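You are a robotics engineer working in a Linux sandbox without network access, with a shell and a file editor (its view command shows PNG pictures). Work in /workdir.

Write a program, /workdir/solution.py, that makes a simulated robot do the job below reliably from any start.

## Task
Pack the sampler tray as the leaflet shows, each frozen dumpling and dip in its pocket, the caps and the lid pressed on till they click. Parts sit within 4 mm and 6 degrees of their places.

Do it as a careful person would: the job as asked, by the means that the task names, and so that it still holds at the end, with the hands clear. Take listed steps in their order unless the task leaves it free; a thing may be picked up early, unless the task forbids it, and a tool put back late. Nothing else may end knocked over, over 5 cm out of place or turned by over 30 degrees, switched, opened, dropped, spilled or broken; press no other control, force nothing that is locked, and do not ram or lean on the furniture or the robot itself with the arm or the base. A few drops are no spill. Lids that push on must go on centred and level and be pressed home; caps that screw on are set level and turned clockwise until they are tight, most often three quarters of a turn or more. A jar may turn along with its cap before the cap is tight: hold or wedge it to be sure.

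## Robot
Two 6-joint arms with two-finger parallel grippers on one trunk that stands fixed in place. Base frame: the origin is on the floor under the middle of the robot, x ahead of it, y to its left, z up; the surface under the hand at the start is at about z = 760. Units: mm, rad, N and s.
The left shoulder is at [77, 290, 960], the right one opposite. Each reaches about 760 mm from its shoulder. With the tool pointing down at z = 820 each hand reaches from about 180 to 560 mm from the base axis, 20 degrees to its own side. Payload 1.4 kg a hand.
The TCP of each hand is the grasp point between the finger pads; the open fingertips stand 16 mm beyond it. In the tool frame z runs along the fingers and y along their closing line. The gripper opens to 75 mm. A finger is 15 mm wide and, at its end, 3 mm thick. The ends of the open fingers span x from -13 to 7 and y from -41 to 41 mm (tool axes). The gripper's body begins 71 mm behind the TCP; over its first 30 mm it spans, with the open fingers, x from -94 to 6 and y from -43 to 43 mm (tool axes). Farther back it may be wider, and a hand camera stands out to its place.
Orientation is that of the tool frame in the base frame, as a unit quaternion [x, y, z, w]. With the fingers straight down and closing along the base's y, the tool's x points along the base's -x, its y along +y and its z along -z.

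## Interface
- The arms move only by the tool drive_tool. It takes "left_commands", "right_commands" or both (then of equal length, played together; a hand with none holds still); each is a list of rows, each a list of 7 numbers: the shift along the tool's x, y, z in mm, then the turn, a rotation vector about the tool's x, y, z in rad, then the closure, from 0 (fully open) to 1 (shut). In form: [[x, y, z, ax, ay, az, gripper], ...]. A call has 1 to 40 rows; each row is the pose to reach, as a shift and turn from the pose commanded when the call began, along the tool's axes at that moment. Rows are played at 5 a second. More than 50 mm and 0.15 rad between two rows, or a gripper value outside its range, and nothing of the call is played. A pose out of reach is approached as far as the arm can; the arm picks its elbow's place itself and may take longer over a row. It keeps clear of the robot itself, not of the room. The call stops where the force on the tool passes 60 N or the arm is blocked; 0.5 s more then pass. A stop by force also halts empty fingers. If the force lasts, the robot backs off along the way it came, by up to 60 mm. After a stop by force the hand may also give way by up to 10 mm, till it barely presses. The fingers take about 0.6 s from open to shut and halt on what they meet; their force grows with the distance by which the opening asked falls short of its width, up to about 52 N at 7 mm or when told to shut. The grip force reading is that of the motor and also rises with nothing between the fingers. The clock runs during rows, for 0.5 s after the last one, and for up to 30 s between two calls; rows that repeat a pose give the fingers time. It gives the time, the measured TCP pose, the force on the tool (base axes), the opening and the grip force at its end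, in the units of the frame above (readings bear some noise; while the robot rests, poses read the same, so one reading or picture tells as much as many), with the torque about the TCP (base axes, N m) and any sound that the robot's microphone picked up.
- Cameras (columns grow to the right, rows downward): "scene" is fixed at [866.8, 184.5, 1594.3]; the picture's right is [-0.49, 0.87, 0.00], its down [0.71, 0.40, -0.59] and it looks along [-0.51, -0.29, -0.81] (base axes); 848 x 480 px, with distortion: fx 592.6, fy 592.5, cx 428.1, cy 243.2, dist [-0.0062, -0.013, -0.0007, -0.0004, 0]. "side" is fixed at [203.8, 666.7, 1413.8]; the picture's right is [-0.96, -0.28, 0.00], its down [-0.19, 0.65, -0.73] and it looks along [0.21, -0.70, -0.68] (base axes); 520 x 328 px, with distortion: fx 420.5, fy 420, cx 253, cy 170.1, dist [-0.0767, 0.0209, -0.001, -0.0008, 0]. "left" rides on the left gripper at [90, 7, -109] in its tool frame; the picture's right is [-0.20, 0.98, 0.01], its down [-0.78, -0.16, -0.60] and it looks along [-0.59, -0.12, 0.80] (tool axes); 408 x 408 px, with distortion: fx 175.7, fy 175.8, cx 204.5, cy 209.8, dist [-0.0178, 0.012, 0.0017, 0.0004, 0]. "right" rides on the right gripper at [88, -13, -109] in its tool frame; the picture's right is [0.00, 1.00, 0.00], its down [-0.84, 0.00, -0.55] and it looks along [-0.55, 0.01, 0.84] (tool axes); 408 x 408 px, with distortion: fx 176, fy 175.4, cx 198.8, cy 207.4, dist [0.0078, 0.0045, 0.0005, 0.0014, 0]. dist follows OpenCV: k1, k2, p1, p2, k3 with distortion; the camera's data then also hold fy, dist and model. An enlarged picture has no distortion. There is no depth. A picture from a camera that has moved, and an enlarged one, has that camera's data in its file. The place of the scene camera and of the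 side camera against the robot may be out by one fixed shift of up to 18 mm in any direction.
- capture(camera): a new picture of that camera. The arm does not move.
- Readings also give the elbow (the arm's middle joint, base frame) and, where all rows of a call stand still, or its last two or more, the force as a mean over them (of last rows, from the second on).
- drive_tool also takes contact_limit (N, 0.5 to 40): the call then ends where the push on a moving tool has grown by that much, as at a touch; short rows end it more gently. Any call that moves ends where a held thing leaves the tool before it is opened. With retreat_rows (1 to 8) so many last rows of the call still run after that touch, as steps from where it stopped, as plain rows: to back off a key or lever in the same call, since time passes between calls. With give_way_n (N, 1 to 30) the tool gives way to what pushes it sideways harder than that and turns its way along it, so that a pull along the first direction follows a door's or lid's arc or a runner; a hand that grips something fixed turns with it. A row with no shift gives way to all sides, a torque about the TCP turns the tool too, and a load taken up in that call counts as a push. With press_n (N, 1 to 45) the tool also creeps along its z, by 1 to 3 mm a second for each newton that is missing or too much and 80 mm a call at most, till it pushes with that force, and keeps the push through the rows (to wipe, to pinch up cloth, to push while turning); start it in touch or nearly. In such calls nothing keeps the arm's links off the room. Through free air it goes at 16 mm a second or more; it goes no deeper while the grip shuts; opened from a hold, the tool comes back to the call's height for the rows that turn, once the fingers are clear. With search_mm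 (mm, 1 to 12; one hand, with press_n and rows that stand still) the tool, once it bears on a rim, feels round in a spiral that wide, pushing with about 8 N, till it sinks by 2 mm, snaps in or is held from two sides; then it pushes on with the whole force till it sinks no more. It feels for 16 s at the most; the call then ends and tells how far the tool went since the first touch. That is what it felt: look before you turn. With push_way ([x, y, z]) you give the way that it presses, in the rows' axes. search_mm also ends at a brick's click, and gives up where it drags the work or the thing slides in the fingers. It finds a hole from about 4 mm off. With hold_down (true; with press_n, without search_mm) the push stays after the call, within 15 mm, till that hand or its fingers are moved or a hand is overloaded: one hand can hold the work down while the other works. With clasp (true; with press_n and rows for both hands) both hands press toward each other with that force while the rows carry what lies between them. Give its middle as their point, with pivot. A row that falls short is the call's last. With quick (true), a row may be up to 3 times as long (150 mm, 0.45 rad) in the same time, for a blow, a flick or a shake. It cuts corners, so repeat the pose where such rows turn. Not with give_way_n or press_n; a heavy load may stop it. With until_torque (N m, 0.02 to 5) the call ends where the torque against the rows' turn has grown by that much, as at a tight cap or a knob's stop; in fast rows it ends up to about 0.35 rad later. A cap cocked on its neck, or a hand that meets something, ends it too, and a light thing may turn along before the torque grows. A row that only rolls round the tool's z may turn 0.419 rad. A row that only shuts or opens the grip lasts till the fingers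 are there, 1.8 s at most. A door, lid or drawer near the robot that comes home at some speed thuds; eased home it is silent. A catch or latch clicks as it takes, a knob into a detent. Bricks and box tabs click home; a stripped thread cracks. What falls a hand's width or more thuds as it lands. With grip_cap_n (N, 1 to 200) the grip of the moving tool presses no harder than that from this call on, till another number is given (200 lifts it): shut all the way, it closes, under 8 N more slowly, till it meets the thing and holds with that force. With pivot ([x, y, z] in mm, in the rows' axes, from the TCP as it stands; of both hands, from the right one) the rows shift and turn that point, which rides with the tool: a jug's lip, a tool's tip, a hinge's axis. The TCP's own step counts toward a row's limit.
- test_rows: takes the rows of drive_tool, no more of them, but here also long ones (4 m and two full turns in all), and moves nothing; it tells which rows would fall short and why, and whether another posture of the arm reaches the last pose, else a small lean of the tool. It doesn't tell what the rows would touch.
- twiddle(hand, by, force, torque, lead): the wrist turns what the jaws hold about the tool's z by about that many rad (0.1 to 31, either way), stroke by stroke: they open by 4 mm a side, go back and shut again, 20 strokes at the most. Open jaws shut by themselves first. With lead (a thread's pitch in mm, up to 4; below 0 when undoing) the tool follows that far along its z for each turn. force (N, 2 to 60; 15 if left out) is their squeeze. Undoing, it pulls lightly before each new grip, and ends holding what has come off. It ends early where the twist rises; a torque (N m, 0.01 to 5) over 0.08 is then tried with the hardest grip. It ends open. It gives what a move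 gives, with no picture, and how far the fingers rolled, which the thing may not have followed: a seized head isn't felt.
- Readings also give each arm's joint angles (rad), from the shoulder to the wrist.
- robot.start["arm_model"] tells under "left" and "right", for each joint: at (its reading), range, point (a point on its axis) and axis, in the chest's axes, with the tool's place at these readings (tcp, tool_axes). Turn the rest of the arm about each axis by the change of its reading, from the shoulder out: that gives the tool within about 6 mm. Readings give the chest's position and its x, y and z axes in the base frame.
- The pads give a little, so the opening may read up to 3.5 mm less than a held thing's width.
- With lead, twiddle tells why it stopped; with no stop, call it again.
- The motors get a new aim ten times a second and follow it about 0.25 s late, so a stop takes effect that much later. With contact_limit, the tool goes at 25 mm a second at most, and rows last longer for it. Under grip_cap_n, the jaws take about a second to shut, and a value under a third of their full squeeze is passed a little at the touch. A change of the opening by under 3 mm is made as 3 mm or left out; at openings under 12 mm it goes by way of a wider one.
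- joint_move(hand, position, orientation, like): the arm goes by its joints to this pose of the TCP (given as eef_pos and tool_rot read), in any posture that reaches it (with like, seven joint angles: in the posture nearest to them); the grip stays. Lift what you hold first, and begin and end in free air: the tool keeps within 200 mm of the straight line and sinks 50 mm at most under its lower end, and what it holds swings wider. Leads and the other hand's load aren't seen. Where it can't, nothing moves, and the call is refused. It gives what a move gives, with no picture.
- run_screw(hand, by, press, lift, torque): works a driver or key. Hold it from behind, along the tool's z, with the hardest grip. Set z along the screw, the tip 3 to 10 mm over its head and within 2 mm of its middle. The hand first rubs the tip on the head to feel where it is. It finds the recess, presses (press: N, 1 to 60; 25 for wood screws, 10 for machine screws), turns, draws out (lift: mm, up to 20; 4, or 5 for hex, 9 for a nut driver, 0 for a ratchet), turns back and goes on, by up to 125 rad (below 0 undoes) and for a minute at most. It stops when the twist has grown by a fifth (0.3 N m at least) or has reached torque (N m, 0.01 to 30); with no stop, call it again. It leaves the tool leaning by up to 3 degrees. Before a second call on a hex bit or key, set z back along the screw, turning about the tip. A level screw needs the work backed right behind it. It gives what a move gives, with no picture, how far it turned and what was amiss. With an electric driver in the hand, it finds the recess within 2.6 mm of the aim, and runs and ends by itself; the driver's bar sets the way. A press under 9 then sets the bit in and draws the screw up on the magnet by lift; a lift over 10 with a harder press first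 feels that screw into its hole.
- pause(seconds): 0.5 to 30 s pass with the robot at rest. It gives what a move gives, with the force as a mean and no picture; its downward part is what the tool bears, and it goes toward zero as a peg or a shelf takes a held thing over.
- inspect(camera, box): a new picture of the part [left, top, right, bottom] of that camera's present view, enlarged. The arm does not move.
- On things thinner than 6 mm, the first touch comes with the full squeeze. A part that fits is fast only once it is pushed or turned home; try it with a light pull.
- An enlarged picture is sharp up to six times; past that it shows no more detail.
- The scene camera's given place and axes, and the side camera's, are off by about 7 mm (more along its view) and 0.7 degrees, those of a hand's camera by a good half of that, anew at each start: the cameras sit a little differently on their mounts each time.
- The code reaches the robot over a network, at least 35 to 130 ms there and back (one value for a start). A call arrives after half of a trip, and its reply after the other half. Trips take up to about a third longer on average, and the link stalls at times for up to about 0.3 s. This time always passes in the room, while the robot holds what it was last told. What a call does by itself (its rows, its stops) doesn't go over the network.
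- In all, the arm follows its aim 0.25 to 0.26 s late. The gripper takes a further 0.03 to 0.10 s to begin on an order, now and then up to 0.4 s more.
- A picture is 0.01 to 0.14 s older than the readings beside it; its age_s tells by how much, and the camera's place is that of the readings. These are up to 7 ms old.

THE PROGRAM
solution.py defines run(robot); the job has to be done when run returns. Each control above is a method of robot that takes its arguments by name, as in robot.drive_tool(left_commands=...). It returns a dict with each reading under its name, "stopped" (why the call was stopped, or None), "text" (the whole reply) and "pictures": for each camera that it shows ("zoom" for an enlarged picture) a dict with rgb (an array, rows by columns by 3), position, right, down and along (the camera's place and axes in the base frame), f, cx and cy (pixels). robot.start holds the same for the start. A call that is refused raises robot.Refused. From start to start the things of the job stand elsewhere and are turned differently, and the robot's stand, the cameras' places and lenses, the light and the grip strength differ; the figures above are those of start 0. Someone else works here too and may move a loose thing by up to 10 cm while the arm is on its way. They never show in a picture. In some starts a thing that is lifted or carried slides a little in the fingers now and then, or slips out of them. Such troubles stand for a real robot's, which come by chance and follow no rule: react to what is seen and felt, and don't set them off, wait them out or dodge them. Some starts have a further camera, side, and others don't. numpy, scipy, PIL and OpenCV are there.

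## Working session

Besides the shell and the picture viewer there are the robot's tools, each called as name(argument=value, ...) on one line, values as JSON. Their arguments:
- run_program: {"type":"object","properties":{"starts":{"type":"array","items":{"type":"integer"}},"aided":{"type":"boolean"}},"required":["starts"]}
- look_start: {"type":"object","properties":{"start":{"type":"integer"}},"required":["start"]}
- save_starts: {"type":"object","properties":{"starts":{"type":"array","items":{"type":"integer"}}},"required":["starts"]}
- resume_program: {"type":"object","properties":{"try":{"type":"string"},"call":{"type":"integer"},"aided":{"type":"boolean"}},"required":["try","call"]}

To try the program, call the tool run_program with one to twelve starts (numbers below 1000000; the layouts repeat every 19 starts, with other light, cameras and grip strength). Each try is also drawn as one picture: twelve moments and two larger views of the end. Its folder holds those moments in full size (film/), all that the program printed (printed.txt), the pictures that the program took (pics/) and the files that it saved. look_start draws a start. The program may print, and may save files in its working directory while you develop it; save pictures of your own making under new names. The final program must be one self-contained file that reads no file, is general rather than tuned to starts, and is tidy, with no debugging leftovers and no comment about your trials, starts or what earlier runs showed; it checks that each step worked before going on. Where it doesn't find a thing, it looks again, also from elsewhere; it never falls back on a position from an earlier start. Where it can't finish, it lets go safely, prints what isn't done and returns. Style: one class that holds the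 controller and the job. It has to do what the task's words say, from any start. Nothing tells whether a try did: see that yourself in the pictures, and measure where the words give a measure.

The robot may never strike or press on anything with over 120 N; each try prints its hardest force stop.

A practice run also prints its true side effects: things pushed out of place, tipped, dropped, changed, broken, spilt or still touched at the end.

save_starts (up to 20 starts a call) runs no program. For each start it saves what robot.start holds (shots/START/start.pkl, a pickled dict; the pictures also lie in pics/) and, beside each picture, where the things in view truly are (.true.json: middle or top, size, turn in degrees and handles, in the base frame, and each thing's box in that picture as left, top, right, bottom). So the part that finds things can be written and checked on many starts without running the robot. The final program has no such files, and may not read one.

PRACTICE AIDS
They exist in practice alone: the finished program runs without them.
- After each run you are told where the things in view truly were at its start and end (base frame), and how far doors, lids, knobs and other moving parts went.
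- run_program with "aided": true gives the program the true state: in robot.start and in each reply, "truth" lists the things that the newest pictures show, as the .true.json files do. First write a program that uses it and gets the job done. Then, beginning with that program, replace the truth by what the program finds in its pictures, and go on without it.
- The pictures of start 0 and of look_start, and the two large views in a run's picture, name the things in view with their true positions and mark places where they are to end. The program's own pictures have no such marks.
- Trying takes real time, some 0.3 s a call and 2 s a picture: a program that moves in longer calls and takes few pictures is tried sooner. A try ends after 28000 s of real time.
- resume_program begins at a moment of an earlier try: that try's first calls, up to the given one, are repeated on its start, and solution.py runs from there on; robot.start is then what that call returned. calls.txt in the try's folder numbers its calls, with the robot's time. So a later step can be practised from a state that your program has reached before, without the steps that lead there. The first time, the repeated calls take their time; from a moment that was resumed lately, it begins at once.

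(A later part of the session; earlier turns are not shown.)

```bash
cd /workdir && cp solution.py /tmp/final_039.py && rm -rf /tmp/src_v12 && cp -r src /tmp/src_v12 && sed -n 1,420p solution.py
```

```text
"""Pack the dumpling sampler tray as its leaflet shows.

The arms' readings are some degrees off, so the program first calibrates both arms and their
cameras against the edges of the sampler tray. Every part is then found by its outline, looked
at again just before it is gripped, measured in the hand, set down and checked where it lies.
Units are mm, rad, N and s; poses are 4 x 4 matrices.
"""
from itertools import product
from types import SimpleNamespace

import cv2
import numpy as np
from numpy.lib.stride_tricks import sliding_window_view
from scipy.linalg import block_diag
from scipy.spatial import Delaunay
from scipy.spatial.transform import Rotation

DEG = np.pi / 180
SIDE = {"left": 1.0, "right": -1.0}
OTHER = {"left": "right", "right": "left"}
JOINT_MIN = np.array([-1.4, -1.46, 0.55, -1.47, 0.6, -1.99])
JOINT_MAX = np.array([1.4, 1.99, 2.9, 1.47, 2.55, 1.99])
STRAIGHT_ELBOW = 0.45
JOINT_STIFFNESS = np.array([80, 80, 80, 10, 10, 10]) * 1000.0
DEAD_BAND = np.array([0.25, 0.78, 0.65, 0.52, 0.52, 0.42]) * DEG
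JOINT_JERK = np.array([0.04, 0.06, 0.12, 0.06, 0.06, 0.06]) * DEG
ELBOW_FOLD = np.array([0, -0.5, 1, -0.5, 0, 0])
STEADY_PUSH = 24  # at full reach, a harder push has to be brief, or the arm counts as blocked
FINGERS_DOWN = np.diag([-1.0, 1.0, -1.0, 1.0])
WRIST_TO_TCP = np.array([-43.96, 0.0, -166.3])
LINK_MASSES = [(1, (0, 0, 132), 1.4), (2, (130, 0, 50), 1.0), (3, (0, 0, -50), 0.45),
               (4, (0, 0, -10), 0.4), (5, (0, 0, -80), 0.6)]

# The calibration state: the tray's x, y, top z, yaw and scale, then for each arm six joint
# offsets, sags and backlashes, the step of its camera on the bracket and the shift and tilt of its foot.
ARM_STATE = {"left": slice(5, 34), "right": slice(34, 63)}

# The sampler tray at scale 1, from the middle of its top; +x is the end with the round pockets.
LONG_POCKETS = [(x, y) for y in (43.9, 0.0, -43.9) for x in (-85.05, -23.58, 37.89)]
ROUND_POCKETS = [(93.55, 31.2), (93.55, -31.2)]
POCKET_DEPTH, LEDGE_DEPTH, TRAY_HEIGHT = 6.5, 7.3, 11.7
CAP_SEAT, LID_SEAT = 15.0, -6.0
STEEL_FLOOR = 4.0
RIGHTED = 20 * DEG
CLICKING = "cap", "lid"
TOLERANCE = 4.0, 6 * DEG
CELL = 80
PATIENCE = 9
SURE, LIKELY = 0.62, 0.5
VIEWPOINTS = [(-60, 90, 210), (25, 150, 140), (-150, 0, 140), (25, -150, 140), (-60, -90, 210)]

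# How far a part may be from its expected pose: mm along and degrees about its axes.
LOOSE, STRADDLED, SEATED = (8, 8, 3, 0.3, 0.3, 15), (2, 2, 1.5, 0.2, 0.2, 2), (4, 4, 0.5, 1, 1, 8)
HELD, HELD_LID, SLIPPED = (2, 1.5, 0.4, 1, 1, 2), (0.6, 0.5, 0.15, 0.2, 0.2, 2), (6, 2, 4, 3, 10, 4)
COCKED, TUMBLED = (2, 2, 2, 3 * DEG, 3 * DEG, 0), (0, 0, 0, 4 * DEG, 10 * DEG, 0)

# The leaflet's layout, leftward and upward from the foot of its panel FROM ABOVE: three dark figures and its border,
# the icons of the four steps that fill the tray, the two pots as seen from their icon, and the panel's middle.
LEAFLET_LEAN = 30 * DEG
LEAFLET_FIGURES = [[(54.2, 76.0), (54.2, 11.2), (-54.2, 11.2), (-54.2, 76.0)],
                   [(169.8, 74.0), (180.6, 28.0), (85.4, 12.0), (74.2, 58.8)],
                   [(291.8, 232.8), (303.0, 191.2), (217.8, 176.4), (207.0, 218.8)],
                   [(327.4, 284.8), (-71.0, 284.8), (-71.0, 0.0), (327.4, 0.0)]]
STEP_ICONS = np.array([(74.0, 247.8), (-53.0, 247.8), (201.4, 163.8), (74.0, 163.8)])
DRAWN_POTS = np.array([(51.4, -28.6), (55.4, -46.2)])
PLAN_MIDDLE, PLAN_SCALE = np.array([0.0, 43.6]), np.array([-0.436, 0.44])

# Hue (degrees) and saturation of the things' colours.
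COLOURS = {"white": (40, 0.06), "green": (93, 0.4), "purple": (285, 0.3),
           "red": (6, 0.8), "yellow": (48, 0.7), "teal": (178, 0.5)}


def shift(x=0.0, y=0.0, z=0.0):
    """A pure translation; arrays give a stack of poses."""
    place = np.stack(np.broadcast_arrays(x, y, z), -1)
    pose = np.tile(np.eye(4), place.shape[:-1] + (1, 1))
    pose[..., :3, 3] = place
    return pose


def turn(axis, angle):
    """A pure rotation about axis 0, 1 or 2; an array gives a stack of poses."""
    i, j = (axis + 1) % 3, (axis + 2) % 3
    pose = np.zeros(np.shape(angle) + (4, 4))
    pose[..., axis, axis] = pose[..., 3, 3] = 1
    pose[..., i, i] = pose[..., j, j] = np.cos(angle)
    pose[..., j, i] = np.sin(angle)
    pose[..., i, j] = -pose[..., j, i]
    return pose


def nudge(step):
    """The pose for a step: a shift and a rotation vector."""
    pose = shift(*step[:3])
    pose[:3, :3] = cv2.Rodrigues(np.array(step[3:], float))[0]
    return pose


def step_between(start, end):
    """The step, in the axes of start, that leads from one pose to another."""
    move = np.linalg.solve(start, end)
    return np.r_[move[:3, 3], Rotation.from_matrix(move[:3, :3]).as_rotvec()]


def carry(pose, points):
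    """Points given in a pose's frame, in the outer frame; a stack of poses gives a stack of point sets."""
    origin = pose[:3, 3] if pose.ndim == 2 else pose[:, None, :3, 3]
    return np.asarray(points, float) @ np.swapaxes(pose[..., :3, :3], -1, -2) + origin


def heading(pose):
    return np.arctan2(pose[1, 0], pose[0, 0])


def unit(vectors):
    return vectors / (np.linalg.norm(vectors, axis=-1, keepdims=True) + 1e-9)


def slopes(function, at, size=1e-5):
    """The Jacobian of a vector function by differences."""
    base = function(at)
    return np.array([function(at + size * e) - base for e in np.eye(len(at))]).T / size


def link_poses(hand, q):
    """The frames of the six links and, last, of the tool."""
    side = SIDE[hand]
    frames = [shift(60, 300 * side, 960) @ turn(2, -side * q[0])]
    for link in (shift(20) @ turn(1, q[1]),
                 shift(z=264) @ turn(1, q[2] - np.pi / 2),
                 shift(245, 0, 60) @ turn(1, q[3] - np.pi / 2),
                 shift(z=-74.04) @ turn(0, side * (q[4] - np.pi / 2)),
                 turn(2, side * q[5]),
                 shift(*WRIST_TO_TCP) @ FINGERS_DOWN):
        frames.append(frames[-1] @ link)
    return frames


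def joints_for(hand, tool):
    """Joint angles for a tool pose or a stack of them; NaN where the arm is too short."""
    side = SIDE[hand]
    palm = tool @ FINGERS_DOWN
    wrist = tool[..., :3, 3] - palm[..., :3, :3] @ WRIST_TO_TCP - (60, 300 * side, 960)
    swing = np.arctan2(wrist[..., 1], wrist[..., 0])
    local = turn(2, -swing) @ palm
    pitch = np.arctan2(local[..., 0, 2], local[..., 2, 2])
    lean = np.arcsin(np.clip(-local[..., 1, 2], -1, 1))
    roll = np.arctan2(local[..., 1, 0], local[..., 1, 1])
    out = np.hypot(wrist[..., 0], wrist[..., 1]) - 20 + 74.04 * np.sin(pitch)
    up = wrist[..., 2] + 74.04 * np.cos(pitch)
    fore = np.hypot(245, 60)
    cosine = (out ** 2 + up ** 2 - 264 ** 2 - fore ** 2) / (2 * 264 * fore)
    bend = np.arccos(np.where(np.abs(cosine) <= 1, cosine, np.nan))
    lift = np.arctan2(out, up) - np.arctan2(fore * np.sin(bend), 264 + fore * cosine)
    elbow = bend + np.arctan2(60, 245)
    return np.stack([-side * swing, lift, elbow, pitch - lift - elbow + np.pi,
                     np.pi / 2 + side * lean, side * roll], -1)


def footing(hand, errors, q, sense):
    """The shift and tilt of an arm's foot, which fade as the arm gets straight.

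    The sense is 1 for joint angles as they are read and -1 for true ones.
    """
    side = SIDE[hand]
    outward = errors[0] * np.cos(q[..., 0]) - side * errors[1] * np.sin(q[..., 0])
    share = np.clip(20 * (q[..., 2] - 0.24 - 0.09 * sense * np.sign(outward)) / (np.abs(outward) + 1e-6), 0, 1)
    x, y, z, roll, pitch = np.multiply.outer(errors, share)
    return shift(60 + x, 300 * side + y, 960 + z) @ turn(0, roll) @ turn(1, pitch) @ shift(-60, -300 * side, -960)


def joint_axes(hand, frames):
    side = SIDE[hand]
    return np.array([sign * frame[:3, axis] for frame, axis, sign
                     in zip(frames, (2, 1, 1, 1, 0, 2), (-side, 1, 1, 1, side, side))])


def arm_jacobian(hand, q):
    """How the tool steps, in its own axes, for a turn of each joint."""
    *frames, tool = link_poses(hand, q)
    axes = joint_axes(hand, frames)
    levers = tool[:3, 3] - np.array(frames)[:, :3, 3]
    return np.c_[np.cross(axes, levers) @ tool[:3, :3], axes @ tool[:3, :3]].T


def joint_give(hand, q, force):
    """How far the soft joints give when the tool is pushed up with a force."""
    return force * link_poses(hand, q)[-1][2, :3] @ arm_jacobian(hand, q)[:3] / JOINT_STIFFNESS


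def weight_torques(hand, q):
    """The torques (N m) that the arm's own weight puts on its joints."""
    frames = link_poses(hand, q)[:6]
    axes, torques = joint_axes(hand, frames), np.zeros(6)
    for link, middle, mass in LINK_MASSES:
        levers = carry(frames[link], middle) - np.array(frames)[:, :3, 3]
        about = (np.cross(levers, (0, 0, -9.81e-3 * mass)) * axes).sum(1)
        torques[:link + 1] += about[:link + 1]
    return torques


def hand_pose(place, yaw, pitch=0.0, lean=0.0):
    """A tool pose whose camera looks along yaw; pitch tips the fingers that way."""
    return shift(*place) @ turn(2, yaw) @ turn(0, lean) @ turn(1, -pitch) @ FINGERS_DOWN


def rounded_box(half_x, half_y, radius, spacing):
    """Points on a rounded rectangle at z = 0, with their outward normals."""
    points, normals = [], []
    arc = int(np.ceil(radius * np.pi / 2 / spacing))
    inner = np.array([half_x - radius, half_y - radius, 0])
    for angle in (np.arange(4 * arc) + 0.5) * np.pi / 2 / max(arc, 1):
        normals.append(np.array([np.cos(angle), np.sin(angle), 0]))
        points.append(np.sign(normals[-1]) * inner + radius * normals[-1])
    for axis, sign in product((0, 1), (1, -1)):
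        count = int(2 * inner[1 - axis] / spacing + 0.5)
        for along in (2 * np.arange(count) + 1) / max(count, 1) - 1:
            normals.append(sign * np.eye(3)[axis])
            points.append(normals[-1] * (inner + radius) + along * inner * np.eye(3)[1 - axis])
    return np.array(points), np.array(normals)


def corners(xs, ys, zs):
    return np.array(list(product(xs, ys, zs)), float)


def project(view, points):
    """Pixels of base-frame points in a view."""
    local = (np.asarray(points, float) - view.eye[:3, 3]) @ view.eye[:3, :3]
    return view.f * local[..., :2] / np.maximum(local[..., 2:], 1) + view.centre


def cast(view, pixels, height):
    """Where the rays through pixels meet a level plane."""
    flat = (pixels - view.centre) / view.f
    rays = np.c_[flat, np.ones(len(flat))] @ view.eye[:3, :3].T
    return view.eye[:3, 3] + rays * (height - view.eye[2, 3]) / np.minimum(rays[:, 2:], -0.01)


def sample(image, pixels):
    """Interpolated image values at an array of pixels; zero outside."""
    grid = pixels.astype(np.float32).reshape(len(pixels), -1, 2)
    return cv2.remap(image, grid, None, cv2.INTER_LINEAR).reshape(pixels.shape[:-1] + image.shape[2:])


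def blur(image, size):
    return cv2.GaussianBlur(image, (0, 0), size)


def either_way(vectors):
    """Plane vectors extended so that their dot product is also high when they point opposite ways."""
    x, y = np.moveaxis(vectors, -1, 0)
    return np.stack([0.6 * x, 0.6 * y, x * x - y * y, 2 * x * y], -1)


def tray_edges():
    """Points and tangents of the tray's edges, their walls' normals and the view they need."""
    edges = []

    def add(ring, middle, z, wall, darker, slant=0.12):
        points, normals = ring
        edges.append(np.c_[points + (*middle, z), darker * np.cross((0, 0, 1), normals),
                           wall * normals, np.full(len(points), slant)])

    for ring, middles in ((rounded_box(27.7, 14.85, 8.85, 7), LONG_POCKETS),
                          (rounded_box(17.55, 17.55, 17.55, 5), ROUND_POCKETS)):
        for middle in middles:
            add(ring, middle, 0, -1, -1)
            add(ring, middle, -POCKET_DEPTH, -1, 1)
    top, foot = rounded_box(121.1, 70.3, 0, 8), rounded_box(125.5, 74.8, 0, 8)
    add(top, (0, 0), 0, 1, 1)
    add(top, (0, 0), 0, -1, -1, 0.8)
    add(top, (0, 0), -LEDGE_DEPTH, 1, -1)
    add(foot, (0, 0), -LEDGE_DEPTH, 1, 1)
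    add(foot, (0, 0), -TRAY_HEIGHT, 1, -1)
    return np.split(np.vstack(edges), (3, 6, 9), axis=1)


def hand_blocks(gap):
    """Convex blocks that make up the gripper, in the tool frame; the fingertips come first."""
    def section(side, back, front, thick, z):
        return corners((back, front), side * (gap / 2 + np.array([0, thick])), [z])

    tip, middle, root = (-7, 5.5, 3, 16), (-28, 6, 7.6, -12), (-68, 6, 28, -71)
    blocks = [np.r_[section(side, *low), section(side, *high)]
              for low, high in ((tip, middle), (middle, root)) for side in (1, -1)]
    return blocks + [corners((-94, 8), (-65, 65), (-67, -101))]


def hand_points(gap):
    """Points all over the fingers, and over the rest of the hand with its camera and its wrist."""
    camera, wrist = corners((68, 105), (-28, 28), (-88, -128)), corners((-140, -10), (-35, 35), (-135, -200))
    blocks = hand_blocks(gap) + [camera, wrist]
    filled = [np.unique(((block + block[:, None]) / 2).reshape(-1, 3), axis=0) for block in blocks]
    return np.vstack(filled[:2]), np.vstack(filled[2:])


def silhouette(cloud, eye, count=60):
    """Points and tangents along the outline of a convex cloud, as seen from a place."""
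    rays = cloud - eye
    ahead = unit(rays.mean(0))
    across = unit(np.cross(ahead, np.eye(3)[np.argmin(np.abs(ahead))]))
    flat = rays @ np.c_[across, np.cross(ahead, across)] / (rays @ ahead)[:, None]
    hull = cv2.convexHull(flat.astype(np.float32), clockwise=True, returnPoints=False).ravel()
    hull = np.r_[hull, hull[0]]
    run = np.r_[0, np.cumsum(np.linalg.norm(np.diff(flat[hull], axis=0), axis=1))]
    at = np.interp((np.arange(count) + 0.5) * run[-1] / count, run, np.arange(len(hull)))
    start, end = cloud[hull[at.astype(int)]], cloud[hull[at.astype(int) + 1]]
    return start + (at % 1)[:, None] * (end - start), end - start


def lathe(rings, squareness=2.0):
    """A cloud of level ovals, each given as height, half length and half width."""
    circle = np.c_[np.cos(np.arange(40) * 9 * DEG), np.sin(np.arange(40) * 9 * DEG)]
    oval = np.sign(circle) * np.abs(circle) ** (2 / squareness)
    return np.vstack([np.c_[oval * halves, np.full(40, z)] for z, *halves in rings])


def on_leaflet(spots):
    """Spots on the leaning sheet as points in the leaflet's level frame."""
    return carry(turn(1, LEAFLET_LEAN), np.c_[np.zeros(len(spots)), spots])


def line_outline(lines):
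    """An outline that runs along chains of corners and is the same from everywhere."""
    points, tangents = [], []
    for ends in lines:
        for start, end in zip(ends, ends[1:]):
            for point in np.linspace(start, end, 5 + int(1.2 * np.linalg.norm(end - start) ** 0.5))[1:-1]:
                points.append(point)
                tangents.append(start - end)
    return lambda eye: (np.array(points), np.array(tangents))


def leaflet_outline(figures):
    return line_outline(on_leaflet(figure + figure[:1]) for figure in figures)


def part_kind(size, roll=0.0, **traits):
    """A kind of part, with points round its foot and round its top."""
    ring = rounded_box(*size[:2], size[1] if size[1] < 30 else 1, max(size[1] / 2, 12))[0]
    return SimpleNamespace(**{**traits, "size": size, "roll": roll, "body": np.r_[ring, ring + (0, 0, size[2])]})


def label(part):
    return f"{part.colour} {part.kind.name}"


def toppled(kind, roll):
    """The kind that a part becomes when it has rolled over about its x axis; it is then held by that axis' ends."""
    cloud = carry(turn(0, roll) @ shift(z=-kind.waist), kind.cloud)
    waist, length = -cloud[:, 2].min(), 2 * kind.size[0] - 0.8
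    size = (kind.size[0], np.abs(cloud[:, 1]).max(), np.ptp(cloud[:, 2]))
    return part_kind(**{**vars(kind), "upright": kind, "roll": roll, "cloud": cloud + (0, 0, waist), "size": size,
                        "turns": 1, "waist": waist, "low": 4.5, "widths": {90: length, -90: length}})


TRAY_EDGES = tray_edges()

# The corners of an open finger's outline in its hand's camera, in the tool frame.
FINGER = np.array([(6, 51.8, -28), (6, 45.05, -11.85), (5.7, 40.2, 16),
                   (4.85, 37.8, 16), (-7.3, 37.8, 15.8), (-29.9, 37.8, -15)])
FINGERS = [FINGER, FINGER[::-1] * (1, -1, 1)]

# The robot's plate and the feet of its arms, with the margin that it keeps from them: pose, half sizes and height.
ROBOT_BODY = [(shift(), (165, 450, 855))] + [(shift(60, 300 * side), (64, 60, 1000)) for side in SIDE.values()]

# For each kind of part at scale 1, from the middle of its foot: the cloud whose outline shows, half its length and
# width and its height, the turns that leave it the same, the height at which it is gripped, the lowest height of a
# fingertip, its width there for each turn of the hand, the squeeze that it gets, its weight, how far it sinks into
# its seat and the height from which it is let down.
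DUMPLING = part_kind(
    name="dumpling",
    cloud=lathe([(0, 16.3, 9.9), (4, 22.5, 12.8), (7, 24.95, 13.4), (10, 26.2, 13.65), (13, 26.3, 13.65),
                 (16, 25.7, 13.45), (19, 24.5, 11), (23.5, 20.2, 6.7), (28, 14.8, 1.5), (30, 3.5, 0.8)], 1.84),
    size=(26.3, 13.6, 30.3), turns=2, waist=12.5, low=8.8, widths={0: 27.0},
    squeeze=18, weight=0.2, sink=6.5, hover=9.5)
POT = part_kind(
    name="pot",
    cloud=lathe([(0, 14), (1.4, 16.9), (20, 16.9), (26, 15.45), (27.2, 14.3)]),
    size=(16.7, 16.7, 27.3), turns=18, waist=17.0, low=11.0, widths={0: 33.2},
    squeeze=18, weight=0.2, sink=6.5, hover=9.5)
CAP = part_kind(
    name="cap",
    cloud=lathe([(0, 18.6), (5.8, 18.7), (9.35, 18.65), (10.15, 18.1)]),
    size=(18.7, 18.7, 10.3), turns=18, waist=7.0, low=2.5, widths={0: 37.2},
    squeeze=18, weight=0.0, sink=7.0, hover=13)
LID = part_kind(
    name="lid",
    cloud=np.vstack(corners((-26.5, 26.5), (-5.1, 5.1), (43.1, 60.9))[:, None]
                    + 2.6 * unit(corners(*[(-1, 0, 1)] * 3))),
    size=(124.6, 74.0, 62.8), turns=2, waist=54.0, low=45.5, widths={0: 15.4, 90: 58.6},
    squeeze=30, weight=1.1, sink=7.3, hover=12)

# How a part may lie once it has fallen: on its side, on its crest, or leaning on something.
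FALLEN = {kind.name: [toppled(kind, roll * DEG) for roll in rolls]
          for kind, rolls in ((DUMPLING, (90, 128, 35)), (POT, (90, 17)), (CAP, (35, 17)), (LID, ()))}


class Packer:
    """The controller and the job."""

    def __init__(self, robot):
        self.robot = robot
        self.random, self.clicks, self.setbacks = np.random.default_rng(0), 0, 0
        self.lenses = {name: self.as_view(picture) for name, picture in robot.start["pictures"].items()}
        self.arms = {hand: SimpleNamespace(q=None, way=np.zeros(6), closure=0.0, load=None,
                                           trim=shift(), stray=0.0, adrift=False) for hand in SIDE}
        self.take_readings(robot.start)
        for hand, arm in self.arms.items():
            arm.aim, arm.lags = link_poses(hand, arm.q)[-1], np.array([-DEAD_BAND, DEAD_BAND])
            arm.mount = np.linalg.solve(arm.aim, self.lenses[hand].eye)
        self.state = np.r_[500, -120, 772, 0, 1, np.zeros(58)]
        joints = np.array([0.6, 0.6, 0.6, 3.5, 2, 4] + [0.01, 0.08, 0.15, 0.6, 0.6, 0.01] + [0.12] * 6) * DEG
        errors = np.diag(np.r_[joints, [3.5] * 3, [0.4 * DEG] * 3, 2, 4, 2, 0.3 * DEG, 0.9 * DEG])
        errors[24:27, 3] = 14, 0, -2.7  # the TCP is read far better than the wrist's pitch
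        self.spread = block_diag(np.diag([300, 300, 12, 3, 0.03]) ** 2, errors @ errors.T, errors @ errors.T)
        self.prior, self.sightings = (self.state, self.spread), []
        self.things, self.slots, self.leaflet, self.busy = [], [], shift(5000), "right"
        self.steel, self.worktop, self.last_seen = None, None, self.state[:3]
```

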